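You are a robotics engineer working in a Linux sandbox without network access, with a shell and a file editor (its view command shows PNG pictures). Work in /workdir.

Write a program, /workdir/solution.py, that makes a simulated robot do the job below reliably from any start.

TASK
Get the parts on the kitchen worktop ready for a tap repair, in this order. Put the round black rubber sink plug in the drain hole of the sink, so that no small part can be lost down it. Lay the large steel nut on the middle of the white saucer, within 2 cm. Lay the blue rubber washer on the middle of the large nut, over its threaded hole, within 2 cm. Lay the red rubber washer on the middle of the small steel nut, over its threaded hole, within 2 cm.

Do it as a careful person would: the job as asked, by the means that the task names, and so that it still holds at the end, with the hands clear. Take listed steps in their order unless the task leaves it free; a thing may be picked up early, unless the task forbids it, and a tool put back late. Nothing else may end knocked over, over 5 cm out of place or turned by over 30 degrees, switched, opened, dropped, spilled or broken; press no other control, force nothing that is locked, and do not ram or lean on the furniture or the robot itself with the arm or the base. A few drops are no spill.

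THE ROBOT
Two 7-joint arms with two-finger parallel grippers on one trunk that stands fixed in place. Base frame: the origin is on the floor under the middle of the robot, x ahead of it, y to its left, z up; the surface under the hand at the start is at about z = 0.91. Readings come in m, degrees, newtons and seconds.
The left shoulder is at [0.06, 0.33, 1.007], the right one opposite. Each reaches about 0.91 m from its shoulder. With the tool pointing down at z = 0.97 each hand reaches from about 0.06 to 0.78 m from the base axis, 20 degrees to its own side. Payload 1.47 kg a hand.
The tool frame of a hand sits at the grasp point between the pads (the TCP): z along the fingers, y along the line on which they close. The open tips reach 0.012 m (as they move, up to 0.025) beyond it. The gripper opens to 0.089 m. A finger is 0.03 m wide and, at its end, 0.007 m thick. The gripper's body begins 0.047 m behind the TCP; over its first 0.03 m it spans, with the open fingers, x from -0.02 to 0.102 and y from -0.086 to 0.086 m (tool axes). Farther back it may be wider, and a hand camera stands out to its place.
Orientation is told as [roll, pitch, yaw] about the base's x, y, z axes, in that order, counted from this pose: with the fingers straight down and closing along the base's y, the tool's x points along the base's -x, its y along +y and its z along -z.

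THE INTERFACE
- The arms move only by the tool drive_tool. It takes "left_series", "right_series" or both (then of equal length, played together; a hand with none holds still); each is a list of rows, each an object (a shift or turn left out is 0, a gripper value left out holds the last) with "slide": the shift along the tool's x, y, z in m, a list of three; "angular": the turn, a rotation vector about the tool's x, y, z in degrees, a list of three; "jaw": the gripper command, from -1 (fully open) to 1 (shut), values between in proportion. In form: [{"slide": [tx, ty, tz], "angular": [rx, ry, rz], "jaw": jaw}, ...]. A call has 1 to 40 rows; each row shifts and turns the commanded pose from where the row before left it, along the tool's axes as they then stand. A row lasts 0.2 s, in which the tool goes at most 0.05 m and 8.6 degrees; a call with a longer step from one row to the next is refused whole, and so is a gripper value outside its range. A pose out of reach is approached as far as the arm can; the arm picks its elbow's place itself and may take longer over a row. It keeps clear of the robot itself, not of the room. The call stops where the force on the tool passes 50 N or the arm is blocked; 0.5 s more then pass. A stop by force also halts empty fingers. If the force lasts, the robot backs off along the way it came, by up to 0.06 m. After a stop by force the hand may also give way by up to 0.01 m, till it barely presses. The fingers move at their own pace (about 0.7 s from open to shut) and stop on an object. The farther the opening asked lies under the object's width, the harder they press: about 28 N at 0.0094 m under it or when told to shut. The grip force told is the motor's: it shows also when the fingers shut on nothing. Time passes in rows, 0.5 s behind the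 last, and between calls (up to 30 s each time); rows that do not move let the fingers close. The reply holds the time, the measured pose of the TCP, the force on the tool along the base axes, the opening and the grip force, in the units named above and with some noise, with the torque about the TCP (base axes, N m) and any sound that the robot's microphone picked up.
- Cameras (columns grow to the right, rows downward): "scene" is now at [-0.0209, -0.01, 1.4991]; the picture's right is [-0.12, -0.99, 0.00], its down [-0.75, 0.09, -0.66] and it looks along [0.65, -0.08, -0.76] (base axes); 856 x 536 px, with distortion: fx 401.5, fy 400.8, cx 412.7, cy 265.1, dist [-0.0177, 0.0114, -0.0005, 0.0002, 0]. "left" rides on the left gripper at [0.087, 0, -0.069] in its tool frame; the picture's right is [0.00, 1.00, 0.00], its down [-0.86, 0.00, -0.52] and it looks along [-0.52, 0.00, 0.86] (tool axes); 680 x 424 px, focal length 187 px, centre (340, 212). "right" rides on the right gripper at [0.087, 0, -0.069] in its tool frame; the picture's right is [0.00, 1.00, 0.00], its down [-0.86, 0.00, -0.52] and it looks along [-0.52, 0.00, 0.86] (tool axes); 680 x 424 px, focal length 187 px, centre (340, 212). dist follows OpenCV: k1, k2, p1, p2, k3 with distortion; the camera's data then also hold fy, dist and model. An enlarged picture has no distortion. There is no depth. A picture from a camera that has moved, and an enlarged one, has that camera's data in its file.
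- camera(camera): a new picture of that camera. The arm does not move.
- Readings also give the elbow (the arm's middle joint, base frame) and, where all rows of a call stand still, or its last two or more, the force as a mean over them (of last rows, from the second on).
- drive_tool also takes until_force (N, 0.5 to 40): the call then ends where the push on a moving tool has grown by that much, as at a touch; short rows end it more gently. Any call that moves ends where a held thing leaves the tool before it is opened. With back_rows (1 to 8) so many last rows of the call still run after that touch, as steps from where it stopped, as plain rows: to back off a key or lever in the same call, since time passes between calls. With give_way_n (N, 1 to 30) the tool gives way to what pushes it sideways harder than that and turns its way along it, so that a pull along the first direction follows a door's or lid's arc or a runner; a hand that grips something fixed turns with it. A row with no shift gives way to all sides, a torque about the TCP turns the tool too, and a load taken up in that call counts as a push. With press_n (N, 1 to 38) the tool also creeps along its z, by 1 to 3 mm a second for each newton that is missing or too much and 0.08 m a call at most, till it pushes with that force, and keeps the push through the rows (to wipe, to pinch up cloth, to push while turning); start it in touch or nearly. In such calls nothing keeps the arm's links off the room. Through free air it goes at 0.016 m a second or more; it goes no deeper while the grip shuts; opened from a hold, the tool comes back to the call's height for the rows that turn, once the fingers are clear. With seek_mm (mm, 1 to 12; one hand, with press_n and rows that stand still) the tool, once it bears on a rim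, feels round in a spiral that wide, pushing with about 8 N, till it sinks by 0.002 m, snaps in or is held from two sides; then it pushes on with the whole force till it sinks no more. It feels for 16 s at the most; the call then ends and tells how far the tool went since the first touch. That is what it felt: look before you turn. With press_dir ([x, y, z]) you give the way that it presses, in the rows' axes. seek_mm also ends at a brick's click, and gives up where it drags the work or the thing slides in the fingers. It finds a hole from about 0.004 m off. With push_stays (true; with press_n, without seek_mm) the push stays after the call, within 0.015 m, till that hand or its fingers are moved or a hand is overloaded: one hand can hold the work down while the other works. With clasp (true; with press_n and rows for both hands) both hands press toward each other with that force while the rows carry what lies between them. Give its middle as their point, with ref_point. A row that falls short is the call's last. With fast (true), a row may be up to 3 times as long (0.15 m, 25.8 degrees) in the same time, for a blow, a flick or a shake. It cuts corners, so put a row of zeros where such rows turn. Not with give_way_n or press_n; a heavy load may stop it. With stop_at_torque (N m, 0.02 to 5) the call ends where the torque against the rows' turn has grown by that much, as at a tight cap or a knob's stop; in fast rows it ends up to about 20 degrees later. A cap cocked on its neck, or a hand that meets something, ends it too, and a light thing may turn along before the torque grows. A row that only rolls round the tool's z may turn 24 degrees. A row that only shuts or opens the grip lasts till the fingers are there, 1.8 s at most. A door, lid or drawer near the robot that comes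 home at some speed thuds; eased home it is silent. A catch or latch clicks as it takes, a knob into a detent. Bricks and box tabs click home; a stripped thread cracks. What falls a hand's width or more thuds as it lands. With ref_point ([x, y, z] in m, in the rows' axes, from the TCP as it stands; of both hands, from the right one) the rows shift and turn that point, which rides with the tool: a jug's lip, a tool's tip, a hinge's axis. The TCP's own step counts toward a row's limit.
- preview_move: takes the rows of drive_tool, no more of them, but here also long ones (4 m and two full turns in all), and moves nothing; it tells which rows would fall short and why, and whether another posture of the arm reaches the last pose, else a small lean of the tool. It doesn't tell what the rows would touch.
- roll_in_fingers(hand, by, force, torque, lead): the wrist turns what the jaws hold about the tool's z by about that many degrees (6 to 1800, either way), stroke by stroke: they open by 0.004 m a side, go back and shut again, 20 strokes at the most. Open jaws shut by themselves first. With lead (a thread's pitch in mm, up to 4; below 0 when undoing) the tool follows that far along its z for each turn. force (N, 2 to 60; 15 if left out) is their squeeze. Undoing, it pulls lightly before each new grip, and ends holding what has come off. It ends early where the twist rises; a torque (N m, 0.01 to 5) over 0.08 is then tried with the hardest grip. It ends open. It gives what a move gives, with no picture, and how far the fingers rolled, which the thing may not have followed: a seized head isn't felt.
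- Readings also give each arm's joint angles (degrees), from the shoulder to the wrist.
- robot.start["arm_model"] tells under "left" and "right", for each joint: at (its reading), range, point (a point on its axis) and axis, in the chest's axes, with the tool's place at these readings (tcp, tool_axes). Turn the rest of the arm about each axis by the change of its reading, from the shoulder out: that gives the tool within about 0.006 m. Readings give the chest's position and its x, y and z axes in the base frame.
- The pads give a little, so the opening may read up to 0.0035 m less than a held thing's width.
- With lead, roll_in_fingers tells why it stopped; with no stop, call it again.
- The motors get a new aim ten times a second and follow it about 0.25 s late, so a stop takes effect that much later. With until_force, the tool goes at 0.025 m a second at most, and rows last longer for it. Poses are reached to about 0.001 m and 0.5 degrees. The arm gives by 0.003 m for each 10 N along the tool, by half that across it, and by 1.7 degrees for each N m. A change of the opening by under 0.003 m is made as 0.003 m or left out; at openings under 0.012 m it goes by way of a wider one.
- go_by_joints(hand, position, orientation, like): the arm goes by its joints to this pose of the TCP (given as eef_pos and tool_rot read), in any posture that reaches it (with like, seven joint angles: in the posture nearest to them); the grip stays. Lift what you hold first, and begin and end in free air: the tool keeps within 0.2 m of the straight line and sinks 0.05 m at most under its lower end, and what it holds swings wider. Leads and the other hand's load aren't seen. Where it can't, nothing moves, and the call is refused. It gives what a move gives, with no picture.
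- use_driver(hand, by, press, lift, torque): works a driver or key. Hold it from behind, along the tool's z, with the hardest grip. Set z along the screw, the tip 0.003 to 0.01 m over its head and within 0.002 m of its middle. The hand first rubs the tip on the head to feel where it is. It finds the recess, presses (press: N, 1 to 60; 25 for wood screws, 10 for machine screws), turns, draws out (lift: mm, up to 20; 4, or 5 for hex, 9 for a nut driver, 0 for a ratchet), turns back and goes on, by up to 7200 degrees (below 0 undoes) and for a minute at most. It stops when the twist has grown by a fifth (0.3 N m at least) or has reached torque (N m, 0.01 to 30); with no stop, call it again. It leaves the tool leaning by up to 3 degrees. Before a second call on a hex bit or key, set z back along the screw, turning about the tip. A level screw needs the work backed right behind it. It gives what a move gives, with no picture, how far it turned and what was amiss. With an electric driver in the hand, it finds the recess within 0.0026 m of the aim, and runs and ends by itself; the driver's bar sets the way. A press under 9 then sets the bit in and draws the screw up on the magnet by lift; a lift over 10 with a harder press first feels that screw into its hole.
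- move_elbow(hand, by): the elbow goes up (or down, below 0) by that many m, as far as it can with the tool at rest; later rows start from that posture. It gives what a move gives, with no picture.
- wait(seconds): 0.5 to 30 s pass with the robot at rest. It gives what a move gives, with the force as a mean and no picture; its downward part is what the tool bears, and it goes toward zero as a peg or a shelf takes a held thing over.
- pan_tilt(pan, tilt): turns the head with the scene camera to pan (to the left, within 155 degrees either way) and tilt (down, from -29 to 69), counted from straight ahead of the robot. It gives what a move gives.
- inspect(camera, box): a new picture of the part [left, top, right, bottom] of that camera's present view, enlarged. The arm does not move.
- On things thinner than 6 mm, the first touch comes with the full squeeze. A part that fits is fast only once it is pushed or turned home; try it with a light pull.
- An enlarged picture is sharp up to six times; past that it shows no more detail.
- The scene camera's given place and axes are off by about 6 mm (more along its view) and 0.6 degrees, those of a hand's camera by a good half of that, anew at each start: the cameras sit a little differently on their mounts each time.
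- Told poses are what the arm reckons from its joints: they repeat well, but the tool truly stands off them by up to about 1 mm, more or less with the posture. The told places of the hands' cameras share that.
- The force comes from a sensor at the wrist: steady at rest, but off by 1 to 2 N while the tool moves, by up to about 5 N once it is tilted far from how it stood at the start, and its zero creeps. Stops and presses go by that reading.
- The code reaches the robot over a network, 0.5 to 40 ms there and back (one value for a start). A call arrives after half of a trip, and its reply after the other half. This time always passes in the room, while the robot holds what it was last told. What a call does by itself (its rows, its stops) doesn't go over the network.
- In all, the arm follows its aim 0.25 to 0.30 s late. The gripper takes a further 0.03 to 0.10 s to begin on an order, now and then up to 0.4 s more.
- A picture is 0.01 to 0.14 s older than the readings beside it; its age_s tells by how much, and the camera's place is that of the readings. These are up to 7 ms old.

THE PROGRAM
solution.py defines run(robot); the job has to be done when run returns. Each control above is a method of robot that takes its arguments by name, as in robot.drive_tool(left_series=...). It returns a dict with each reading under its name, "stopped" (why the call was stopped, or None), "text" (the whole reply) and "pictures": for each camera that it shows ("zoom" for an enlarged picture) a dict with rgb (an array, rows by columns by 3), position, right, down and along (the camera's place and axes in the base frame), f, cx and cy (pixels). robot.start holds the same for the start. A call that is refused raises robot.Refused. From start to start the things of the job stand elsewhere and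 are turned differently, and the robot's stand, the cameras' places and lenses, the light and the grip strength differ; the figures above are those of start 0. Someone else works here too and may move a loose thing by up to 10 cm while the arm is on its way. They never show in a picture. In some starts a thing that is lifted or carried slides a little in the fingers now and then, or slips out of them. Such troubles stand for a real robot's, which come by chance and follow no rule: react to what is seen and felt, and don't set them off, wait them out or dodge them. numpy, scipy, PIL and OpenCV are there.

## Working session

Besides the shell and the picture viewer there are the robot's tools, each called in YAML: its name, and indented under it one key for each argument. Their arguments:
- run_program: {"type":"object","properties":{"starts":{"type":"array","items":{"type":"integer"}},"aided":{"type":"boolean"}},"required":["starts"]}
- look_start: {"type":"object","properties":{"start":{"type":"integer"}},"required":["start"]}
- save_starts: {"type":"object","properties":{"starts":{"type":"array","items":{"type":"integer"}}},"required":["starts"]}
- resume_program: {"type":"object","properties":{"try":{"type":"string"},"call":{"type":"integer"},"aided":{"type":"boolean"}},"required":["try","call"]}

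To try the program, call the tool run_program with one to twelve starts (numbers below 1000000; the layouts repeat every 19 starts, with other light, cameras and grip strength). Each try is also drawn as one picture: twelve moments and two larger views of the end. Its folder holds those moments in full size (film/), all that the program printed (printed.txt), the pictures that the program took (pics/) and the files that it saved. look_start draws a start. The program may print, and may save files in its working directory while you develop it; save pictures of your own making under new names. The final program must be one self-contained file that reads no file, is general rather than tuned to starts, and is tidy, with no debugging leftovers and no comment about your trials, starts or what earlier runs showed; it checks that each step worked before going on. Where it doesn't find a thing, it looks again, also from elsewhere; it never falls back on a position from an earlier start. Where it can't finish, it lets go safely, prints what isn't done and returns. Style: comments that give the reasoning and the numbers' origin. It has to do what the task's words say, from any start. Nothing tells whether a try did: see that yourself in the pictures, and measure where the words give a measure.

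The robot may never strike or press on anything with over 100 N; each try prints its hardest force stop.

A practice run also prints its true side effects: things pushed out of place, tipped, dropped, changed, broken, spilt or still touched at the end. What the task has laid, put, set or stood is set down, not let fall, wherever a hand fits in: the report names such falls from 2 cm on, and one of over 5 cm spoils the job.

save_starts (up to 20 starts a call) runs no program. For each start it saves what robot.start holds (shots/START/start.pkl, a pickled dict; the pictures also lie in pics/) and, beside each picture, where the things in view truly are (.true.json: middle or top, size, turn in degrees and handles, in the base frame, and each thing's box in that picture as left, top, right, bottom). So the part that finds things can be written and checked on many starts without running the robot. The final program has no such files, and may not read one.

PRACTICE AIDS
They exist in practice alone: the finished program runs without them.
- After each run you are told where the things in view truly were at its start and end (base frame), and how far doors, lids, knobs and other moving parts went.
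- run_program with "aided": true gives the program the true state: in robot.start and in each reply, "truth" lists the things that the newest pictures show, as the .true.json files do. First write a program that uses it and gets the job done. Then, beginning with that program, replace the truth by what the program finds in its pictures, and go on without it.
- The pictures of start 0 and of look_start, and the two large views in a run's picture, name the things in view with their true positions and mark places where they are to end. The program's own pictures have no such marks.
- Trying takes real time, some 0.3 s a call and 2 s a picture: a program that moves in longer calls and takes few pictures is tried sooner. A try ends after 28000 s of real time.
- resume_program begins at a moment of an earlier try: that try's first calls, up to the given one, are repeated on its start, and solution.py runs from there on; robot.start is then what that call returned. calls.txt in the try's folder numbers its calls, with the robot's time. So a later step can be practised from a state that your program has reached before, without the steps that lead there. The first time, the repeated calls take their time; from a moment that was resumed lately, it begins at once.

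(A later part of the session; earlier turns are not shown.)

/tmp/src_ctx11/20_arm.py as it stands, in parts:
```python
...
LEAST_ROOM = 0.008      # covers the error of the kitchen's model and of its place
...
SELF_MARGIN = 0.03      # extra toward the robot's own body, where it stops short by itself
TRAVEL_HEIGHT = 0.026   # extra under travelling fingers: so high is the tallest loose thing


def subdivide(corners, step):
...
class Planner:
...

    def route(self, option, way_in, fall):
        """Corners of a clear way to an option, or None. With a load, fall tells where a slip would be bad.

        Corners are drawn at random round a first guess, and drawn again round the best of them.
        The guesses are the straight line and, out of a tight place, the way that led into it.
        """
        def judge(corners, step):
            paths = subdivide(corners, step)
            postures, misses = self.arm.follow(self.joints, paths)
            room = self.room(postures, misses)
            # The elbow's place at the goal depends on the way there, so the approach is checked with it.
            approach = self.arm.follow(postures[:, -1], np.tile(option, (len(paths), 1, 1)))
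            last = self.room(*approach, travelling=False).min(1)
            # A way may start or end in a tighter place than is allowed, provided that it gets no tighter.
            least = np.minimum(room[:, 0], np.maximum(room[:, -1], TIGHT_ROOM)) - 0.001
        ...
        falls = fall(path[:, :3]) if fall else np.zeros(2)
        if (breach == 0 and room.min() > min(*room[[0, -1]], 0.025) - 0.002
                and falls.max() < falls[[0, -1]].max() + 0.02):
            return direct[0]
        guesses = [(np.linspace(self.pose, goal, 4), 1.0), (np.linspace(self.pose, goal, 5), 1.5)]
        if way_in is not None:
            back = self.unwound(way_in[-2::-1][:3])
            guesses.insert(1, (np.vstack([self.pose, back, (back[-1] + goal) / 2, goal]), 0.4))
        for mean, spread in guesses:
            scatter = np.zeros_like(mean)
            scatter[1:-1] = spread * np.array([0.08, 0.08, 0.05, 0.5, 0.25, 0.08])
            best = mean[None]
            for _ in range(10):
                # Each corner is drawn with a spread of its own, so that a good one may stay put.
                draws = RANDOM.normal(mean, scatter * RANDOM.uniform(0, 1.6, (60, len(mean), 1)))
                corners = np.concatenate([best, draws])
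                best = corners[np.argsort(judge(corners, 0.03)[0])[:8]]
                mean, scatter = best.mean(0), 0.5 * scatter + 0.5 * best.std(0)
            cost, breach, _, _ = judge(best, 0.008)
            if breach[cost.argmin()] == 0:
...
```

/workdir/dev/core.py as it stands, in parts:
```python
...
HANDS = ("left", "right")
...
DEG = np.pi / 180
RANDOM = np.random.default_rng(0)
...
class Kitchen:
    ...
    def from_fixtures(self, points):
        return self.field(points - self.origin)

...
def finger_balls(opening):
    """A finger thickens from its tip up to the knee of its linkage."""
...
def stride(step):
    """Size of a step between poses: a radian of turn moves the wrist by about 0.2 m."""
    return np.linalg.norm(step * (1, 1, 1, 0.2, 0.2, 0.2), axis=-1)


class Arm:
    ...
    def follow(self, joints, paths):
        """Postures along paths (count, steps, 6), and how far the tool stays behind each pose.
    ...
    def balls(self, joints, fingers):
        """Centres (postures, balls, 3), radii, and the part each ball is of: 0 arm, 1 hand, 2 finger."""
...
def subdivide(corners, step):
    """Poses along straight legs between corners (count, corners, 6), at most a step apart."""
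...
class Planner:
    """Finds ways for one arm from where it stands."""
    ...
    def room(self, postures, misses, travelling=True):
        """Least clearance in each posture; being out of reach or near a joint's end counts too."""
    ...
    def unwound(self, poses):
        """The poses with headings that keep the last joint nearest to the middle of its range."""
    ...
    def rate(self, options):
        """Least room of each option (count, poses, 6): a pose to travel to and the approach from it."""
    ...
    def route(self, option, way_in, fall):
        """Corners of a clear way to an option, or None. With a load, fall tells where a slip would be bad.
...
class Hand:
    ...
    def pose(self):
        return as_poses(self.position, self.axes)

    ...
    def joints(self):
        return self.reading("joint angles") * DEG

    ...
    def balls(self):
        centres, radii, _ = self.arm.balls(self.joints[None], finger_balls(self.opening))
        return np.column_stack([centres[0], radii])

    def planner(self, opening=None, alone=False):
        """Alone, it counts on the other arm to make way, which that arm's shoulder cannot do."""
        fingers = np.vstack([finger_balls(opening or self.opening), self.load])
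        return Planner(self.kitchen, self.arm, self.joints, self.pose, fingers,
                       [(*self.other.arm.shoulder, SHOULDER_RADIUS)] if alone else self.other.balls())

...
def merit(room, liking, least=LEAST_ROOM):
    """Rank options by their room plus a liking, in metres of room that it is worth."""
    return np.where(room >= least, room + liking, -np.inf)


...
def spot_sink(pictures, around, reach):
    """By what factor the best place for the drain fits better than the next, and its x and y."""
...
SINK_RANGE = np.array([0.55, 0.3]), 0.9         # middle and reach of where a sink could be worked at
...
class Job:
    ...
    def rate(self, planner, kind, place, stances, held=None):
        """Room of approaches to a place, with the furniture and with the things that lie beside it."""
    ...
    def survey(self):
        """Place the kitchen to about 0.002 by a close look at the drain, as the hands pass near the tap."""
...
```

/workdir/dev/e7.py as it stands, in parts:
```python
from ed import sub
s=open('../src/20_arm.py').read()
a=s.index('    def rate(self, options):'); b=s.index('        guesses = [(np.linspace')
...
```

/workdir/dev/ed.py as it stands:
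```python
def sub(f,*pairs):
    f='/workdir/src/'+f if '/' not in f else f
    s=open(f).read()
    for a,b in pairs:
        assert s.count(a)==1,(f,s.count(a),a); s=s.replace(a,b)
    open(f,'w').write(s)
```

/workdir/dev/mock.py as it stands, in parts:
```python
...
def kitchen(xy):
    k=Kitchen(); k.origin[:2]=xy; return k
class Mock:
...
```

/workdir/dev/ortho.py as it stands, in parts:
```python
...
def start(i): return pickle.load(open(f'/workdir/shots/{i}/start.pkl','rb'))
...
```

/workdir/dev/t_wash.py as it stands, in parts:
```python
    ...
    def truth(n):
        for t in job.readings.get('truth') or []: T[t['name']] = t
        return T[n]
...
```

View /workdir/dev/t.png

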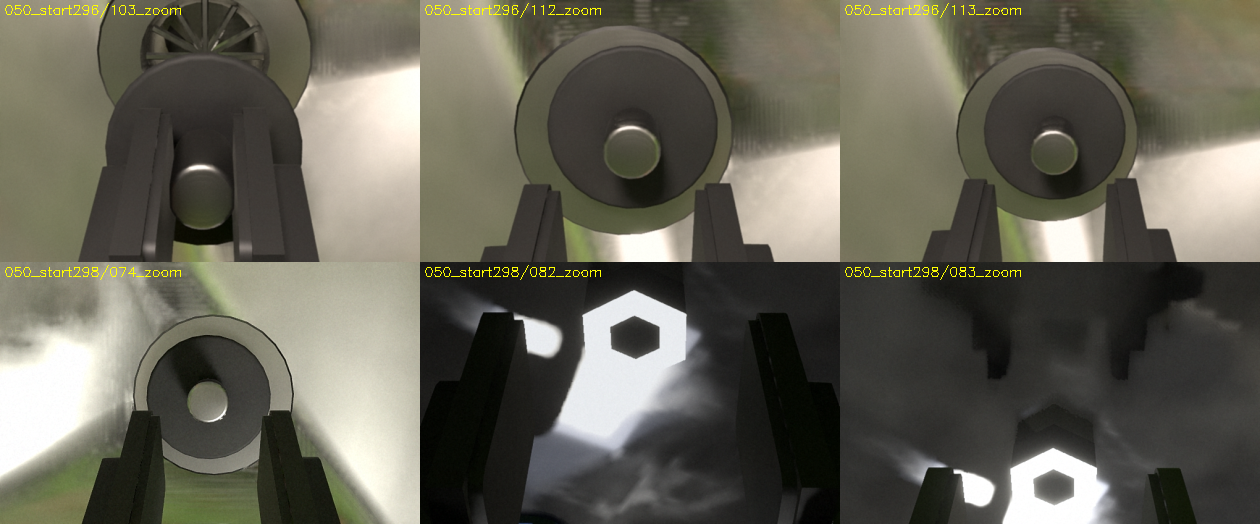

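```bash
cd /workdir/dev && cat > /tmp/p303.py <<'EOF'
import sys; sys.path.insert(0,'/workdir/dev')
import core, ortho, pickle
from core import *
class R:
    pass
for i in [int(a) for a in sys.argv[1:]]:
    st=ortho.start(i); r=R(); r.start=st
    T=ortho.truth(i); o=np.array(T['sink outlet']['top'])
    j=Job(r)
    g=spot_sink([st['pictures'][n] for n in ('left','right','scene')],*SINK_RANGE)
    print(i,'sink',g,o)
    for org in (g[1],o[:2]):
        j.kitchen.origin[:2]=org
        for h in j.hands:
            p=h.planner()
            c,rad,parts=h.arm.balls(h.joints[None],p.fingers)
            fx=(j.kitchen.from_fixtures(c)-rad)[0]; bd=(p.from_body(c)-rad)[0]
            print(h.name,h.pose.round(3),np.degrees(h.joints).round(),'room',p.room(h.joints[None,None],np.zeros((1,1))).round(4),'fix',fx.min().round(4),parts[fx.argmin()],(c[0,fx.argmin()]-j.kitchen.origin).round(3),'body',bd.min().round(3),parts[bd.argmin()])
EOF
OMP_NUM_THREADS=1 python3 /tmp/p303.py 303 18 37 56 75 94 113 132 151 170 189 208
```

```text
303 sink (np.float32(1.2404126), (np.float64(0.5184961256153031), np.float64(0.9440644364464919))) [0.525 0.945 0.767]
left [ 2.900e-01  4.060e-01  1.215e+00 -3.140e+00  3.000e-03  2.000e-03] [-61. -41.  20. 106.  14. 113. 140.] room [[0.0349]] fix 0.0941 0 [-0.406 -0.643  1.007] body 0.065 0
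right [3.910e-01 1.900e-02 1.156e+00 3.142e+00 0.000e+00 2.000e-03] [  41.    4.    5.   82.   -0.   95. -133.] room [[-0.0197]] fix -0.0097 0 [-0.358 -1.272  1.296] body 0.161 0
left [ 2.900e-01  4.060e-01  1.215e+00 -3.140e+00  3.000e-03  2.000e-03] [-61. -41.  20. 106.  14. 113. 140.] room [[0.0349]] fix 0.0969 0 [-0.412 -0.644  1.007] body 0.065 0
right [3.910e-01 1.900e-02 1.156e+00 3.142e+00 0.000e+00 2.000e-03] [  41.    4.    5.   82.   -0.   95. -133.] room [[-0.0175]] fix -0.0075 0 [-0.364 -1.273  1.296] body 0.161 0
18 sink (np.float32(1.3907207), (np.float64(0.5241920648227573), np.float64(0.9422415030383648))) [0.525 0.945 0.767]
left [ 0.357  0.44   1.128  3.142  0.    -0.   ] [-54. -33.  22. 118.  12.  93. 146.] room [[0.028]] fix 0.038 0 [-0.168 -0.503  1.374] body 0.093 0
right [ 0.385  0.074  1.094  3.142  0.    -0.   ] [  47.    8.    4.   86.   -1.   86. -128.] room [[0.005]] fix 0.015 0 [-0.349 -1.244  1.289] body 0.159 0
left [ 0.357  0.44   1.128  3.142  0.    -0.   ] [-54. -33.  22. 118.  12.  93. 146.] room [[0.0288]] fix 0.0388 0 [-0.168 -0.505  1.374] body 0.093 0
right [ 0.385  0.074  1.094  3.142  0.    -0.   ] [  47.    8.    4.   86.   -1.   86. -128.] room [[0.0023]] fix 0.0123 0 [-0.349 -1.246  1.289] body 0.159 0
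37 sink (np.float32(1.2748629), (np.float64(0.5189758410644647), np.float64(0.9377794997169528))) [0.525 0.945 0.767]
left [ 0.359  0.522  1.138  3.142  0.    -0.   ] [-63. -24.  22. 110.   9.  92. 138.] room [[0.0196]] fix 0.0296 0 [-0.16  -0.416  1.385] body 0.123 0
right [ 0.318  0.035  1.179  3.142  0.    -0.   ] [  49.   -2.    5.   84.    0.   98. -125.] room [[-0.0089]] fix 0.0011 0 [-0.378 -1.273  1.302] body 0.141 0
left [ 0.359  0.522  1.138  3.142  0.    -0.   ] [-63. -24.  22. 110.   9.  92. 138.] room [[0.0256]] fix 0.0356 0 [-0.166 -0.423  1.385] body 0.123 0
right [ 0.318  0.035  1.179  3.142  0.    -0.   ] [  49.   -2.    5.   84.    0.   98. -125.] room [[-0.0087]] fix 0.0013 0 [-0.384 -1.28   1.302] body 0.141 0
56 sink (np.float32(1.3094785), (np.float64(0.5287062358648039), np.float64(0.9439695694245054))) [0.525 0.945 0.767]
left [ 3.410e-01  4.530e-01  1.145e+00  3.142e+00  0.000e+00 -2.000e-03] [-58. -34.  22. 115.  12.  97. 142.] room [[0.035]] fix 0.0576 0 [-0.188 -0.491  1.392] body 0.087 0
right [ 0.391  0.02   1.116  3.142  0.    -0.   ] [  42.    2.    5.   91.   -0.   88. -133.] room [[-0.014]] fix -0.004 0 [-0.376 -1.279  1.298] body 0.163 0
left [ 3.410e-01  4.530e-01  1.145e+00  3.142e+00  0.000e+00 -2.000e-03] [-58. -34.  22. 115.  12.  97. 142.] room [[0.035]] fix 0.0538 0 [-0.184 -0.492  1.392] body 0.087 0
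right [ 0.391  0.02   1.116  3.142  0.    -0.   ] [  42.    2.    5.   91.   -0.   88. -133.] room [[-0.0174]] fix -0.0074 0 [-0.373 -1.28   1.298] body 0.163 0
75 sink (np.float32(1.2421699), (np.float64(0.5238563509196267), np.float64(0.9415527711558038))) [0.525 0.945 0.767]
left [ 0.186  0.71   1.15   3.142  0.    -0.   ] [-69. -13.  -3. 100.  -1.  92. 109.] room [[0.035]] fix 0.095 0 [-0.408 -0.633  1.007] body 0.167 0
right [ 3.860e-01  6.600e-02  1.136e+00  3.142e+00 -2.000e-03  2.000e-03] [  49.    9.    2.   78.   -0.   93. -129.] room [[-0.0019]] fix 0.0081 0 [-0.138 -0.875  1.382] body 0.159 0
left [ 0.186  0.71   1.15   3.142  0.    -0.   ] [-69. -13.  -3. 100.  -1.  92. 109.] room [[0.035]] fix 0.0955 0 [-0.409 -0.637  1.007] body 0.167 0
right [ 3.860e-01  6.600e-02  1.136e+00  3.142e+00 -2.000e-03  2.000e-03] [  49.    9.    2.   78.   -0.   93. -129.] room [[-0.0008]] fix 0.0092 0 [-0.139 -0.878  1.382] body 0.159 0
94 sink (np.float32(1.3620161), (np.float64(0.5261930348268119), np.float64(0.9450239783411081))) [0.525 0.945 0.767]
left [ 3.150e-01  4.360e-01  1.223e+00  3.142e+00  2.000e-03 -0.000e+00] [-46. -31.  13. 101.   7. 109. 148.] room [[0.035]] fix 0.0775 1 [-0.171 -0.509  1.326] body 0.107 0
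right [ 0.391  0.022  1.138  3.142  0.    -0.   ] [  42.    3.    5.   85.   -0.   92. -133.] room [[-0.0164]] fix -0.0064 0 [-0.368 -1.275  1.296] body 0.162 0
left [ 3.150e-01  4.360e-01  1.223e+00  3.142e+00  2.000e-03 -0.000e+00] [-46. -31.  13. 101.   7. 109. 148.] room [[0.035]] fix 0.0766 1 [-0.17  -0.509  1.326] body 0.107 0
right [ 0.391  0.022  1.138  3.142  0.    -0.   ] [  42.    3.    5.   85.   -0.   92. -133.] room [[-0.0171]] fix -0.0071 0 [-0.367 -1.275  1.296] body 0.162 0
113 sink (np.float32(1.3289869), (np.float64(0.5215055664169045), np.float64(0.948863964262133))) [0.525 0.945 0.767]
left [ 3.730e-01  5.210e-01  1.142e+00  3.140e+00 -0.000e+00 -2.000e-03] [-59. -22.  21. 108.   7.  92. 141.] room [[0.0084]] fix 0.0184 0 [-0.148 -0.429  1.39 ] body 0.133 0
right [ 0.388  0.053  1.122  3.142  0.    -0.   ] [  46.    7.    4.   84.   -0.   90. -130.] room [[-0.0113]] fix -0.0013 0 [-0.351 -1.261  1.292] body 0.161 0
left [ 3.730e-01  5.210e-01  1.142e+00  3.140e+00 -0.000e+00 -2.000e-03] [-59. -22.  21. 108.   7.  92. 141.] room [[0.0119]] fix 0.0219 0 [-0.152 -0.425  1.39 ] body 0.133 0
right [ 0.388  0.053  1.122  3.142  0.    -0.   ] [  46.    7.    4.   84.   -0.   90. -130.] room [[-0.0065]] fix 0.0035 0 [-0.355 -1.257  1.292] body 0.161 0
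132 sink (np.float32(1.3038975), (np.float64(0.5273832552528924), np.float64(0.9392357456503737))) [0.525 0.945 0.767]
left [ 0.403  0.468  1.216  3.142  0.    -0.   ] [-49. -15.  21.  90.   6. 104. 152.] room [[-0.0153]] fix -0.0073 1 [-0.125 -0.471  1.385] body 0.16 0
right [ 0.386  0.065  1.122 -3.14   0.    -0.   ] [  45.    8.    6.   82.   -1.   90. -129.] room [[0.0027]] fix 0.0127 0 [-0.141 -0.874  1.368] body 0.159 0
left [ 0.403  0.468  1.216  3.142  0.    -0.   ] [-49. -15.  21.  90.   6. 104. 152.] room [[-0.0177]] fix -0.0097 1 [-0.122 -0.477  1.385] body 0.16 0
right [ 0.386  0.065  1.122 -3.14   0.    -0.   ] [  45.    8.    6.   82.   -1.   90. -129.] room [[-0.]] fix 0.01 0 [-0.348 -1.249  1.288] body 0.159 0
151 sink (np.float32(1.3003651), (np.float64(0.5204364637428708), np.float64(0.9400566811620019))) [0.525 0.945 0.767]
left [ 0.347  0.499  1.149 -3.14   0.    -0.   ] [-60. -28.  21. 111.  10.  95. 139.] room [[0.0331]] fix 0.0431 0 [-0.173 -0.442  1.397] body 0.108 0
right [ 0.316  0.052  1.204  3.142  0.    -0.   ] [  46.    3.   11.   74.   -1.  103. -123.] room [[-0.0013]] fix 0.0087 0 [-0.362 -1.254  1.296] body 0.134 0
left [ 0.347  0.499  1.149 -3.14   0.    -0.   ] [-60. -28.  21. 111.  10.  95. 139.] room [[0.035]] fix 0.0476 0 [-0.178 -0.447  1.397] body 0.108 0
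right [ 0.316  0.052  1.204  3.142  0.    -0.   ] [  46.    3.   11.   74.   -1.  103. -123.] room [[-0.0036]] fix 0.0064 0 [-0.367 -1.259  1.296] body 0.134 0
170 sink (np.float32(1.3680323), (np.float64(0.5230962364545394), np.float64(0.9450705324442252))) [0.525 0.945 0.767]
left [ 0.302  0.41   1.167  3.14   0.    -0.   ] [-55. -43.  19. 116.  13. 104. 142.] room [[0.0292]] fix 0.0907 0 [-0.221 -0.536  1.414] body 0.059 0
right [3.900e-01 3.700e-02 1.094e+00 3.140e+00 0.000e+00 2.000e-03] [  44.    3.    4.   92.   -0.   84. -132.] room [[-0.0162]] fix -0.0062 0 [-0.364 -1.271  1.296] body 0.162 0
left [ 0.302  0.41   1.167  3.14   0.    -0.   ] [-55. -43.  19. 116.  13. 104. 142.] room [[0.0292]] fix 0.0926 0 [-0.223 -0.536  1.414] body 0.059 0
right [3.900e-01 3.700e-02 1.094e+00 3.140e+00 0.000e+00 2.000e-03] [  44.    3.    4.   92.   -0.   84. -132.] room [[-0.0151]] fix -0.0051 0 [-0.366 -1.271  1.296] body 0.162 0
189 sink (np.float32(1.3413543), (np.float64(0.5224402299225693), np.float64(0.9393596511548885))) [0.525 0.945 0.767]
left [ 0.372  0.513  1.117  3.142  0.    -0.   ] [-61. -24.  24. 114.   9.  89. 140.] room [[0.013]] fix 0.023 0 [-0.15  -0.426  1.363] body 0.123 0
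right [ 0.389  0.048  1.118  3.14   0.    -0.   ] [  45.    6.    4.   85.   -0.   89. -130.] room [[-0.0047]] fix 0.0053 0 [-0.355 -1.255  1.293] body 0.161 0
left [ 0.372  0.513  1.117  3.142  0.    -0.   ] [-61. -24.  24. 114.   9.  89. 140.] room [[0.0155]] fix 0.0255 0 [-0.153 -0.432  1.363] body 0.123 0
right [ 0.389  0.048  1.118  3.14   0.    -0.   ] [  45.    6.    4.   85.   -0.   89. -130.] room [[-0.0093]] fix 0.0007 0 [-0.357 -1.261  1.293] body 0.161 0
208 sink (np.float32(1.2346516), (np.float64(0.5226699867182598), np.float64(0.9468224873984941))) [0.525 0.945 0.767]
left [ 0.432  0.477  1.179  3.142  0.    -0.   ] [-76. -17.  43.  94.  11.  99. 148.] room [[-0.0491]] fix -0.0391 0 [-0.091 -0.47   1.426] body 0.153 0
right [ 3.900e-01  3.400e-02  1.094e+00  3.142e+00 -2.000e-03 -0.000e+00] [  44.    3.    4.   93.   -0.   84. -132.] room [[-0.0185]] fix -0.0085 0 [-0.365 -1.275  1.297] body 0.162 0
left [ 0.432  0.477  1.179  3.142  0.    -0.   ] [-76. -17.  43.  94.  11.  99. 148.] room [[-0.0468]] fix -0.0368 0 [-0.093 -0.468  1.426] body 0.153 0
right [ 3.900e-01  3.400e-02  1.094e+00  3.142e+00 -2.000e-03 -0.000e+00] [  44.    3.    4.   93.   -0.   84. -132.] room [[-0.0155]] fix -0.0055 0 [-0.367 -1.273  1.297] body 0.162 0
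```

```bash
cd /workdir/dev && cat > /tmp/p303b.py <<'EOF'
import sys; sys.path.insert(0,'/workdir/dev')
import core, ortho, pickle
from core import *
np.set_printoptions(linewidth=200,suppress=True)
class R: pass
st=ortho.start(303); r=R(); r.start=st
j=Job(r); j.kitchen.origin[:2]=(0.5185,0.9441)
h=j.hands[1]; p=h.planner()
options = np.array([[[x, h.side * y, z, turn * DEG, 0, 0]] for x in (0.22, 0.28, 0.34)
                            for y in (0.12, 0.2, 0.28, 0.36, 0.44, 0.52) for z in (1.02, 1.1)
                            for turn in range(-120, 121, 40)])
room=p.rate(options)
aside = h.side * options[:, 0, 1] - options[:, 0, 0]
m=merit(room, 0.02 * aside - 0.002 * np.abs(options[:, 0, 3]))
print(np.isfinite(m).sum(), room.max())
for i in np.argsort(-room)[:12]:
    path=subdivide(np.array([[p.pose,p.unwound(options[i])[0]]]),0.03)
    q,mi=h.arm.follow(p.joints,path)
    print(options[i,0].round(2),room[i].round(4),(1000*p.room(q,mi)[0]).round())
    c,rad,parts=h.arm.balls(q[0,-1:],p.fingers); fx=(j.kitchen.from_fixtures(c)-rad)[0]
    print('     end',np.degrees(q[0,-1]).round(),fx.min().round(3),parts[fx.argmin()],(c[0,fx.argmin()]-j.kitchen.origin).round(3))
EOF
OMP_NUM_THREADS=1 python3 /tmp/p303b.py
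```

```text
75 0.035
[ 0.22 -0.12  1.02 -2.09  0.    0.  ] 0.035 [-20. -21. -21. -20. -17. -14. -10.  -8.  -6.  -4.   0.   3.   5.   8.  12.  16.  21.  25.  29.  34.  35.  35.  35.  35.  35.  35.  35.  35.  35.  35.  35.  35.  35.  35.  35.  35.  35.]
     end [  5. -54.  32. 143.  26.  87. 143.] 0.098 0 [-0.463 -1.214  1.007]
[ 0.22 -0.12  1.02 -1.4   0.    0.  ] 0.035 [-20. -21. -21. -19. -16. -12.  -9.  -7.  -4.   1.   3.   6.   9.  13.  18.  23.  27.  32.  35.  35.  35.  35.  35.  35.  35.  35.  35.  35.  35.  35.  35.  35.  35.]
     end [ 10. -52.  29. 143.  23.  85. 107.] 0.102 0 [-0.469 -1.215  1.007]
[ 0.22 -0.12  1.02 -0.7   0.    0.  ] 0.035 [-20. -21. -21. -18. -13.  -9.  -7.  -4.   1.   3.   6.  10.  16.  21.  25.  30.  35.  35.  35.  35.  35.  35.  35.  35.  35.  35.  35.  35.  35.]
     end [ 16. -50.  26. 143.  20.  84.  71.] 0.096 0 [-0.395 -1.186  1.275]
[ 0.22 -0.12  1.02  0.    0.    0.  ] 0.035 [-20. -21. -20. -15. -10.  -7.  -3.   2.   5.   9.  15.  20.  25.  31.  35.  35.  35.  35.  35.  35.  35.  35.  35.  35.]
     end [ 21. -48.  22. 144.  17.  82.  34.] 0.088 0 [-0.388 -1.192  1.276]
[ 0.22 -0.12  1.02  0.7   0.    0.  ] 0.035 [-20. -21. -18. -11.  -8.  -3.   2.   6.  12.  18.  23.  30.  35.  35.  35.  35.  35.  35.  35.  35.]
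     end [ 27. -46.  19. 144.  14.  81.  -2.] 0.081 0 [-0.38  -1.196  1.278]
[ 0.22 -0.12  1.02  1.4   0.    0.  ] 0.035 [-20. -21. -15.  -8.  -2.   3.   9.  16.  21.  29.  35.  35.  35.  35.  35.  35.]
     end [ 32. -45.  15. 144.  11.  80. -39.] 0.074 0 [-0.372 -1.2    1.278]
[ 0.22 -0.12  1.02  2.09  0.    0.  ] 0.035 [-20. -20. -10.  -4.   2.   9.  16.  24.  35.  35.  35.  35.  35.]
     end [ 37. -44.  12. 144.   8.  80. -76.] 0.069 0 [-0.365 -1.204  1.279]
[ 0.22 -0.12  1.1  -2.09  0.    0.  ] 0.035 [-20. -21. -21. -21. -18. -15. -12.  -9.  -7.  -5.  -2.   2.   4.   7.  10.  14.  19.  23.  27.  32.  35.  35.  35.  35.  35.  35.  35.  35.  35.  35.  35.  35.  35.  35.  35.  35.  35.]
     end [  2. -51.  28. 129.  22.  98. 144.] 0.096 0 [-0.46  -1.214  1.007]
[ 0.22 -0.12  1.1  -1.4   0.    0.  ] 0.035 [-20. -21. -21. -20. -17. -13.  -9.  -8.  -5.  -1.   2.   5.   7.  12.  16.  21.  25.  30.  35.  35.  35.  35.  35.  35.  35.  35.  35.  35.  35.  35.  35.  35.  35.]
     end [  8. -48.  26. 129.  19.  96. 108.] 0.101 0 [-0.467 -1.215  1.007]
[ 0.22 -0.12  1.1  -0.7   0.    0.  ] 0.035 [-20. -21. -21. -18. -14. -10.  -8.  -4.   0.   3.   6.  11.  16.  21.  26.  32.  35.  35.  35.  35.  35.  35.  35.  35.  35.  35.  35.  35.]
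     end [ 14. -47.  23. 129.  16.  95.  72.] 0.094 0 [-0.394 -1.187  1.341]
[ 0.22 -0.12  1.1   0.    0.    0.  ] 0.035 [-20. -21. -20. -16. -11.  -8.  -4.   1.   4.   8.  14.  19.  24.  30.  35.  35.  35.  35.  35.  35.  35.  35.  35.  35.]
     end [ 20. -45.  20. 129.  14.  94.  35.] 0.086 0 [-0.387 -1.193  1.342]
[ 0.22 -0.12  1.1   0.7   0.    0.  ] 0.035 [-20. -21. -18. -12.  -8.  -3.   2.   7.  14.  19.  26.  34.  35.  35.  35.  35.  35.  35.  35.]
     end [ 25. -44.  17. 130.  11.  93.  -2.] 0.079 0 [-0.379 -1.197  1.343]
```

```bash
cd /workdir/dev && cat >> /tmp/p303b.py <<'EOF'
print('-----')
import time
for _ in range(4):
    best=m.argmax(); t=time.time()
    c=p.route(options[best],None,None)
    path=subdivide(np.array([[p.pose,p.unwound(options[best])[0]]]),0.01)
    q,mi=h.arm.follow(p.joints,path)
    print(options[best,0].round(2),room[best].round(4),'route',c is not None,round(time.time()-t,1),(10000*p.room(q,mi)[0]).round()/10)
    goals=p.unwound(options[:,0]); m[stride(goals-goals[best])<0.08]=-np.inf
EOF
OMP_NUM_THREADS=1 python3 /tmp/p303b.py | sed -n '/-----/,$p'; cat ../runs/050_start303/printed.txt | head -3; sed -n '/def spot_sink/,/^def /p' ../src/50_vision.py
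```

```text
-----
[ 0.22 -0.2   1.1   0.    0.    0.  ] 0.035 route False 1.6 [-19.5 -21.  -21.5 -21.5 -21.2 -20.6 -18.8 -16.9 -14.8 -12.5 -11.  -10.2  -9.1  -7.9  -6.1  -3.9  -1.9  -1.5  -0.8   0.4   2.1   3.8   5.8   8.    9.2  10.4  11.7  13.4  15.2  17.3  19.7  22.4  25.3
  28.3  31.4  34.6  35.   35.   35.   35.   35.   35.   35.   35.   35.   35.   35.   35.   35.   35.   35.   35.   35.   35.   35.   35.   35.   35.   35.   35.   35.   35.   35.   35.   35.   35.
  35.   35.   35.   35. ]
[ 0.22 -0.2   1.1  -0.7   0.    0.  ] 0.035 route False 1.6 [-19.5 -20.8 -21.5 -21.6 -21.4 -21.1 -20.5 -19.  -17.4 -15.7 -13.9 -11.8 -10.9 -10.2  -9.3  -8.3  -7.2  -5.4  -3.4  -1.8  -1.3  -0.8   0.    1.4   2.9   4.5   6.2   8.2   9.7  10.6  11.8  13.1  14.6
  16.4  18.2  20.2  22.5  25.   27.6  30.3  33.2  35.   35.   35.   35.   35.   35.   35.   35.   35.   35.   35.   35.   35.   35.   35.   35.   35.   35.   35.   35.   35.   35.   35.   35.   35.
  35.   35.   35.   35.   35.   35.   35.   35.   35.   35.   35.   35.   35.   35.   35.   35.   35. ]
[ 0.22 -0.12  1.02  0.    0.    0.  ] 0.035 route False 1.4 [-19.5 -20.8 -21.3 -21.3 -21.  -20.6 -19.8 -18.2 -16.5 -14.7 -12.8 -10.6  -9.4  -8.6  -7.7  -6.7  -5.4  -4.   -2.1  -0.1   2.    2.6   3.4   4.5   5.6   7.    8.6  10.5  12.5  14.5  16.7  18.9  20.1
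  21.6  23.2  24.9  26.9  29.   31.3  33.7  35.   35.   35.   35.   35.   35.   35.   35.   35.   35.   35.   35.   35.   35.   35.   35.   35.   35.   35.   35.   35.   35.   35.   35.   35.   35.
  35.   35.   35. ]
[ 0.22 -0.12  1.1   0.    0.    0.  ] 0.035 route False 1.5 [-19.5 -20.7 -21.3 -21.3 -21.1 -20.8 -20.3 -19.  -17.5 -15.8 -14.1 -12.3 -10.   -9.1  -8.3  -7.4  -6.3  -5.   -3.4  -1.4   0.6   2.    2.8   3.8   4.9   6.3   8.    9.8  11.8  13.8  16.   18.   19.3
  20.9  22.7  24.6  26.7  29.   31.4  33.8  35.   35.   35.   35.   35.   35.   35.   35.   35.   35.   35.   35.   35.   35.   35.   35.   35.   35.   35.   35.   35.   35.   35.   35.   35.   35.
  35.   35. ]
Setback: no clear way for the right hand.
Setback: no clear way for the right hand.
Setback: no clear way for the right hand.
def spot_sink(pictures, around, reach):
    """By what factor the best place for the drain fits better than the next, and its x and y."""
    plan, *others = (Plan(picture, np.append(around, SHEET_Z), reach + 0.8, 0.006) for picture in pictures)
    plan.edges += sum(other.edges for other in others)
    sides = [side for x0, x1, y0, y1 in (WORKTOP, SHEET, BASIN) for side in
             np.array([(x0, y0), (x1, y0), (x1, y1), (x0, y1)])[[(0, 1), (1, 2), (2, 3), (3, 0)], :]]
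    # With the root, a glimpse of every side counts for more than a full view of a few.
    fits = sum(np.sqrt(np.maximum(plan.fit(side), 0)) for side in sides)
    (best, offset), (second, _) = islice(plan.peaks(fits, reach), 2)
    return fits[best] / fits[second], tuple(around + offset[:2])
```

```bash
cd /workdir/dev && cat > /tmp/e1.py <<'EOF'
import sys; sys.path.insert(0,'/workdir/dev')
from ed import sub
sub('20_arm.py',
('''TRAVEL_HEIGHT = 0.026   # extra under travelling fingers: so high is the tallest loose thing
''','''TRAVEL_HEIGHT = 0.026   # extra under travelling fingers: so high is the tallest loose thing
DETOUR = np.array([0.08, 0.08, 0.05, 0.5, 0.25, 0.08])      # how far a corner usually lies off the line
'''),
('''    def route(self, option, way_in, fall):
        """Corners of a clear way to an option, or None. With a load, fall tells where a slip would be bad.

        Corners are drawn at random round a first guess, and drawn again round the best of them.
        The guesses are the straight line and, out of a tight place, the way that led into it.
        """
''','''    def step_out(self):
        """The end of the short step that gains most room, and loses none on the way."""
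        ends = RANDOM.normal(self.pose, 0.5 * DETOUR, (200, 6))
        room = self.room(*self.arm.follow(self.joints, np.linspace(self.pose, ends, 16, axis=1)))
        return ends[(room[:, -1] + 100 * room.min(1)).argmax()]

    def route(self, option, way_in, fall):
        """Corners of a clear way to an option, or None. With a load, fall tells where a slip would be bad.

        Corners are drawn at random round a first guess, and drawn again round the best of them. The
        guesses are the straight line and, out of a tight place, the way that led into it or a step out.
        """
'''),
('''        for mean, spread in guesses:
            scatter = np.zeros_like(mean)
            scatter[1:-1] = spread * np.array([0.08, 0.08, 0.05, 0.5, 0.25, 0.08])
''','''        if room[0] < LEAST_ROOM:
            guesses.append((np.vstack([self.pose, np.linspace(self.step_out(), goal, 4)]), [[0], [1], [1]]))
        for mean, spread in guesses:
            scatter = np.zeros_like(mean)
            scatter[1:-1] = spread * DETOUR
'''))
EOF
python3 /tmp/e1.py && cd .. && python3 dev/build.py final && cd dev && OMP_NUM_THREADS=1 python3 /tmp/p303b.py | sed -n '/-----/,$p' | grep route | cut -c1-100; nproc; cat stress.py
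```

```text
[ 0.22 -0.2   1.1   0.    0.    0.  ] 0.035 route True 2.1 [-19.5 -21.  -21.5 -21.5 -21.2 -20.6 -18.
[ 0.22 -0.2   1.1  -0.7   0.    0.  ] 0.035 route True 2.5 [-19.5 -20.8 -21.5 -21.6 -21.4 -21.1 -20.
[ 0.22 -0.12  1.02  0.    0.    0.  ] 0.035 route True 2.3 [-19.5 -20.8 -21.3 -21.3 -21.  -20.6 -19.
[ 0.22 -0.12  1.1   0.    0.    0.  ] 0.035 route True 2.2 [-19.5 -20.7 -21.3 -21.3 -21.1 -20.8 -20.
2
import sys; sys.path.insert(0,'/workdir/dev')
import mock; from mock import *
import io,contextlib,traceback
mock.VERB="v" in sys.argv
for seed in range(int(sys.argv[1]),int(sys.argv[2])):
    rng=np.random.default_rng(seed); i=seed%19; m=Mock(i); mv=''
    if seed>=19:
      for _ in range(100):
        k=PLUG if "p" in sys.argv else LOOSE[rng.integers(6)]; a=rng.uniform(0,6.28); p=m.things[k].foot+rng.uniform(.04,.1)*np.array([np.cos(a),np.sin(a),0]); l=p-m.K.origin
        if m.K.from_fixtures((p+.01*UP)[None])[0]>k.radius+.01 and inset(l,BASIN)<-k.radius and l[0]>FRONT_EDGE+k.radius and all(np.linalg.norm(t.foot-p)>kk.radius+k.radius+.02 for kk,t in m.things.items() if kk is not k): break
      p[2]=m.K.surface(p); m.things[k].foot=p; mv=f'{k.name} {l[:2].round(3)}'
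    t=time.time(); out=io.StringIO()
    with contextlib.redirect_stdout(out):
        try: run(m)
        except Exception as e: print('ABORT',repr(e),traceback.format_exc()[-300:] if not isinstance(e,Setback) else '')
    if mock.VERB: print(out.getvalue())
    msg=[l for l in out.getvalue().split('\n') if l and 'its middle' not in l]
    print(seed,i,mv,'t',round(m.t),'pics',m.pics,'cpu',round(time.time()-t),'room %.3f'%m.minroom,sorted(set(msg))[:9],len(msg) or '',flush=True)
```

save_starts:
  starts: [1006,1025,1044,1063,1082,1101,1120,1139,1158,1177,1196,1215,1234,1253,1272,1291,1310,1329,1348,1367]

```text
shots/1006: start.pkl, pics/000_scene.true.json, pics/000_right.true.json, pics/000_left.true.json
shots/1025: start.pkl, pics/000_scene.true.json, pics/000_right.true.json, pics/000_left.true.json
shots/1044: start.pkl, pics/000_scene.true.json, pics/000_right.true.json, pics/000_left.true.json
shots/1063: start.pkl, pics/000_scene.true.json, pics/000_right.true.json, pics/000_left.true.json
shots/1082: start.pkl, pics/000_scene.true.json, pics/000_right.true.json, pics/000_left.true.json
shots/1101: start.pkl, pics/000_scene.true.json, pics/000_right.true.json, pics/000_left.true.json
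shots/1120: start.pkl, pics/000_scene.true.json, pics/000_right.true.json, pics/000_left.true.json
shots/1139: start.pkl, pics/000_scene.true.json, pics/000_right.true.json, pics/000_left.true.json
shots/1158: start.pkl, pics/000_scene.true.json, pics/000_right.true.json, pics/000_left.true.json
shots/1177: start.pkl, pics/000_scene.true.json, pics/000_right.true.json, pics/000_left.true.json
shots/1196: start.pkl, pics/000_scene.true.json, pics/000_right.true.json, pics/000_left.true.json
shots/1215: start.pkl, pics/000_scene.true.json, pics/000_right.true.json, pics/000_left.true.json
shots/1234: start.pkl, pics/000_scene.true.json, pics/000_right.true.json, pics/000_left.true.json
shots/1253: start.pkl, pics/000_scene.true.json, pics/000_right.true.json, pics/000_left.true.json
shots/1272: start.pkl, pics/000_scene.true.json, pics/000_right.true.json, pics/000_left.true.json
shots/1291: start.pkl, pics/000_scene.true.json, pics/000_right.true.json, pics/000_left.true.json
shots/1310: start.pkl, pics/000_scene.true.json, pics/000_right.true.json, pics/000_left.true.json
shots/1329: start.pkl, pics/000_scene.true.json, pics/000_right.true.json, pics/000_left.true.json
shots/1348: start.pkl, pics/000_scene.true.json, pics/000_right.true.json, pics/000_left.true.json
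shots/1367: start.pkl, pics/000_scene.true.json, pics/000_right.true.json, pics/000_left.true.json
```

```bash
cd /workdir/dev && cat > survey_test.py <<'EOF'
"real sink finder on saved starts + mock survey: does the start always work?"
import sys; sys.path.insert(0,'/workdir/dev')
import mock; from mock import *
import io,contextlib
mock.VERB=False
def true_room(m,h,q,w):
    c,rad,parts=m.arm[h].balls(q[None],finger_balls(w)); return (m.K.from_fixtures(c)-rad).min()
used=[0]; _so=Planner.step_out
def so(self): used[0]+=1; return _so(self)
Planner.step_out=so
for i in map(int,sys.argv[1:]):
    with contextlib.redirect_stdout(io.StringIO()): m=Mock(i)
    lead,xy=spot_sink([m.start['pictures'][n] for n in ('left','right','scene')],*SINK_RANGE)
    err=np.array(xy)-m.o[:2]; res=[]
    for trial in range(3):
        with contextlib.redirect_stdout(io.StringIO()): m=Mock(i)
        e=err if trial==0 and lead>1.15 else np.random.default_rng(i+trial).uniform(-.01,.01,2)
        core.Job.locate_sink=lambda self:m.o[:2]+e
        j=Job(m); used[0]=0
        s0={h.name:true_room(m,h.name,h.joints,.089) for h in j.hands}
        try: j.survey(); ok='ok'
        except Setback as why: ok='FAIL '+str(why)
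        low={h:min([true_room(m,*t) for t in m.trace if t[0]==h]+[s0[h]]) for h in HANDS}
        res.append(f"{ok} L{1000*s0['left']:.0f}>{1000*low['left']:.0f} R{1000*s0['right']:.0f}>{1000*low['right']:.0f}")
    print(i,i%19,'lead %.2f'%lead,(1000*err).round(),' | '.join(res),flush=True)
EOF
(OMP_NUM_THREADS=1 timeout 560 python3 survey_test.py 303 18 37 56 75 94 113 132 151 170 189 208 1006 1025 1044 1063 > /tmp/s1.txt 2>&1 &
OMP_NUM_THREADS=1 timeout 560 python3 survey_test.py 1082 1101 1120 1139 1158 1177 1196 1215 1234 1253 1272 1291 1310 1329 1348 1367 > /tmp/s2.txt 2>&1; wait); cat /tmp/s1.txt /tmp/s2.txt
```

```text
303 18 lead 1.24 [-7. -1.] ok L97>57 R-7>-7 | ok L97>53 R-7>-8 | ok L97>50 R-7>-8
18 18 lead 1.39 [-1. -3.] ok L39>39 R12>12 | ok L39>39 R12>12 | ok L39>39 R12>12
37 18 lead 1.27 [-6. -7.] ok L36>36 R1>1 | ok L36>36 R1>1 | ok L36>36 R1>1
56 18 lead 1.31 [ 4. -1.] ok L54>49 R-7>-7 | ok L54>49 R-7>-7 | ok L54>54 R-7>-7
75 18 lead 1.24 [-1. -3.] ok L95>52 R9>9 | ok L95>48 R9>9 | ok L95>48 R9>9
94 18 lead 1.36 [1. 0.] ok L77>51 R-7>-7 | ok L77>53 R-7>-7 | ok L77>50 R-7>-7
113 18 lead 1.33 [-3.  4.] ok L22>22 R4>4 | ok L22>22 R4>4 | ok L22>22 R4>4
132 18 lead 1.30 [ 2. -6.] ok L-10>-10 R10>10 | ok L-10>-10 R10>10 | ok L-10>-10 R10>10
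151 18 lead 1.30 [-5. -5.] ok L48>48 R6>6 | ok L48>48 R6>6 | ok L48>45 R6>6
170 18 lead 1.37 [-2.  0.] ok L93>54 R-5>-5 | ok L93>60 R-5>-5 | ok L93>60 R-5>-6
189 18 lead 1.34 [-3. -6.] ok L25>25 R1>1 | ok L25>25 R1>1 | ok L25>25 R1>-3
208 18 lead 1.23 [-2.  2.] ok L-37>-37 R-5>-6 | ok L-37>-37 R-5>-6 | ok L-37>-37 R-5>-6
1006 18 lead 1.23 [4. 6.] ok L95>51 R-4>-6 | ok L95>61 R-4>-4 | ok L95>60 R-4>-4
1025 18 lead 1.37 [ -4. -10.] ok L98>52 R2>2 | ok L98>58 R2>2 | ok L98>60 R2>2
1044 18 lead 1.27 [-6. -3.] ok L75>56 R-8>-8 | ok L75>45 R-8>-8 | ok L75>61 R-8>-8
1063 18 lead 1.18 [-4. -6.] ok L89>53 R-7>-7 | ok L89>56 R-7>-7 | ok L89>42 R-7>-7
1082 18 lead 1.40 [-3. -4.] ok L17>17 R-6>-6 | ok L17>17 R-6>-7 | ok L17>17 R-6>-7
1101 18 lead 1.37 [-2. -6.] ok L36>36 R6>6 | ok L36>36 R6>6 | ok L36>36 R6>6
1120 18 lead 1.36 [ 4. -5.] ok L52>47 R8>8 | ok L52>52 R8>8 | ok L52>44 R8>8
1139 18 lead 1.34 [-3. -5.] ok L6>6 R-4>-4 | ok L6>6 R-4>-4 | ok L6>6 R-4>-4
1158 18 lead 1.35 [-2. -1.] ok L58>54 R-4>-4 | ok L58>47 R-4>-6 | ok L58>58 R-4>-4
1177 18 lead 1.19 [-3. -1.] ok L-19>-19 R3>3 | ok L-19>-19 R3>3 | ok L-19>-19 R3>3
1196 18 lead 1.44 [1. 6.] ok L97>53 R0>0 | ok L97>47 R0>0 | ok L97>55 R0>0
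1215 18 lead 1.22 [-2.  1.] ok L96>54 R-3>-3 | ok L96>61 R-3>-3 | ok L96>53 R-3>-3
1234 18 lead 1.22 [ 1. 10.] ok L95>53 R6>3 | ok L95>55 R6>6 | ok L95>51 R6>3
1253 18 lead 1.17 [ -7. -13.] ok L65>53 R11>-1 | ok L65>55 R11>11 | ok L65>59 R11>11
1272 18 lead 1.29 [ 1. -2.] ok L-14>-14 R-8>-8 | ok L-14>-14 R-8>-8 | ok L-14>-14 R-8>-8
1291 18 lead 1.29 [4. 3.] ok L26>26 R3>3 | ok L26>26 R3>3 | ok L26>26 R3>3
1310 18 lead 1.37 [4. 0.] ok L-3>-3 R-4>-5 | ok L-3>-3 R-4>-6 | ok L-3>-3 R-4>-4
1329 18 lead 1.34 [-4. -7.] ok L82>52 R4>4 | ok L82>50 R4>4 | ok L82>45 R4>4
1348 18 lead 1.43 [-1.  0.] ok L92>53 R-8>-8 | ok L92>58 R-8>-8 | ok L92>48 R-8>-8
1367 18 lead 1.37 [-6. -6.] ok L13>13 R10>9 | ok L13>13 R10>10 | ok L13>13 R10>10
```

```bash
cd /workdir; cd dev; (OMP_NUM_THREADS=1 timeout 570 python3 survey_test.py $(seq 0 17) $(seq 19 36) $(seq 38 49) > /tmp/s1.txt 2>&1 &
OMP_NUM_THREADS=1 timeout 570 python3 stress.py 0 19 > /tmp/s2.txt 2>&1; wait); grep -c ' ok .* ok .* ok ' /tmp/s1.txt; grep -v ' ok .* ok .* ok ' /tmp/s1.txt; awk '{print $4}' /tmp/s1.txt | sort -n | head -4; cat /tmp/s2.txt
```

```text
48
1.18
1.23
1.27
1.28
0 0  t 137 pics 37 cpu 7 room 0.031 [] 
1 1  t 141 pics 46 cpu 7 room 0.022 [] 
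2 2  t 148 pics 45 cpu 7 room 0.019 [] 
3 3  t 142 pics 34 cpu 6 room 0.031 [] 
4 4  t 161 pics 29 cpu 8 room 0.027 [] 
5 5  t 142 pics 34 cpu 7 room 0.027 [] 
6 6  t 139 pics 31 cpu 7 room 0.023 [] 
7 7  t 151 pics 30 cpu 7 room 0.031 [] 
8 8  t 156 pics 50 cpu 8 room 0.020 [] 
9 9  t 139 pics 51 cpu 7 room 0.029 [] 
10 10  t 163 pics 34 cpu 7 room 0.015 [] 
11 11  t 184 pics 46 cpu 8 room 0.009 [] 
12 12  t 152 pics 45 cpu 8 room 0.024 [] 
13 13  t 154 pics 45 cpu 7 room 0.023 [] 
14 14  t 151 pics 31 cpu 7 room 0.028 [] 
15 15  t 152 pics 46 cpu 7 room 0.023 [] 
16 16  t 168 pics 34 cpu 7 room 0.022 [] 
17 17  t 153 pics 33 cpu 7 room 0.011 [] 
18 18  t 226 pics 38 cpu 17 room 0.009 [] 
```

save_starts:
  starts: [2014,2015,2016,2017,2018,2019,2020,2021,2022,2023,2024,2025,2026,2027,2028,2029,2030,2031,2033,2034]

```text
shots/2014: start.pkl, pics/000_scene.true.json, pics/000_right.true.json, pics/000_left.true.json
shots/2015: start.pkl, pics/000_scene.true.json, pics/000_right.true.json, pics/000_left.true.json
shots/2016: start.pkl, pics/000_scene.true.json, pics/000_right.true.json, pics/000_left.true.json
shots/2017: start.pkl, pics/000_scene.true.json, pics/000_right.true.json, pics/000_left.true.json
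shots/2018: start.pkl, pics/000_scene.true.json, pics/000_right.true.json, pics/000_left.true.json
shots/2019: start.pkl, pics/000_scene.true.json, pics/000_right.true.json, pics/000_left.true.json
shots/2020: start.pkl, pics/000_scene.true.json, pics/000_right.true.json, pics/000_left.true.json
shots/2021: start.pkl, pics/000_scene.true.json, pics/000_right.true.json, pics/000_left.true.json
shots/2022: start.pkl, pics/000_scene.true.json, pics/000_right.true.json, pics/000_left.true.json
shots/2023: start.pkl, pics/000_scene.true.json, pics/000_right.true.json, pics/000_left.true.json
shots/2024: start.pkl, pics/000_scene.true.json, pics/000_right.true.json, pics/000_left.true.json
shots/2025: start.pkl, pics/000_scene.true.json, pics/000_right.true.json, pics/000_left.true.json
shots/2026: start.pkl, pics/000_scene.true.json, pics/000_right.true.json, pics/000_left.true.json
shots/2027: start.pkl, pics/000_scene.true.json, pics/000_right.true.json, pics/000_left.true.json
shots/2028: start.pkl, pics/000_scene.true.json, pics/000_right.true.json, pics/000_left.true.json
shots/2029: start.pkl, pics/000_scene.true.json, pics/000_right.true.json, pics/000_left.true.json
shots/2030: start.pkl, pics/000_scene.true.json, pics/000_right.true.json, pics/000_left.true.json
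shots/2031: start.pkl, pics/000_scene.true.json, pics/000_right.true.json, pics/000_left.true.json
shots/2033: start.pkl, pics/000_scene.true.json, pics/000_right.true.json, pics/000_left.true.json
shots/2034: start.pkl, pics/000_scene.true.json, pics/000_right.true.json, pics/000_left.true.json
```

```bash
cd /workdir/dev; (OMP_NUM_THREADS=1 timeout 570 python3 survey_test.py $(seq 2014 2031) 2033 2034 > /tmp/s1.txt 2>&1; OMP_NUM_THREADS=1 timeout 330 python3 stress.py 100 125 p > /tmp/s3.txt 2>&1 &
OMP_NUM_THREADS=1 timeout 330 python3 stress.py 19 50 > /tmp/s2.txt 2>&1; wait); grep -c ' ok .* ok .* ok ' /tmp/s1.txt; grep -v ' ok .* ok .* ok ' /tmp/s1.txt; awk '{print $4,$5,$6,$7}' /tmp/s1.txt | sort -n | head -3; cat /tmp/s2.txt /tmp/s3.txt | wc -l; cat /tmp/s2.txt /tmp/s3.txt | grep -v '\[\] $'
```

```text
20
1.25 [-2. 6.] ok
1.29 [ 5. -1.]
1.33 [-1. -2.] ok
56
28 9 small nut [ 0.01  -0.977] t 297 pics 74 cpu 12 room 0.020 ['Not done: the red washer is not on the small nut.'] 1
```

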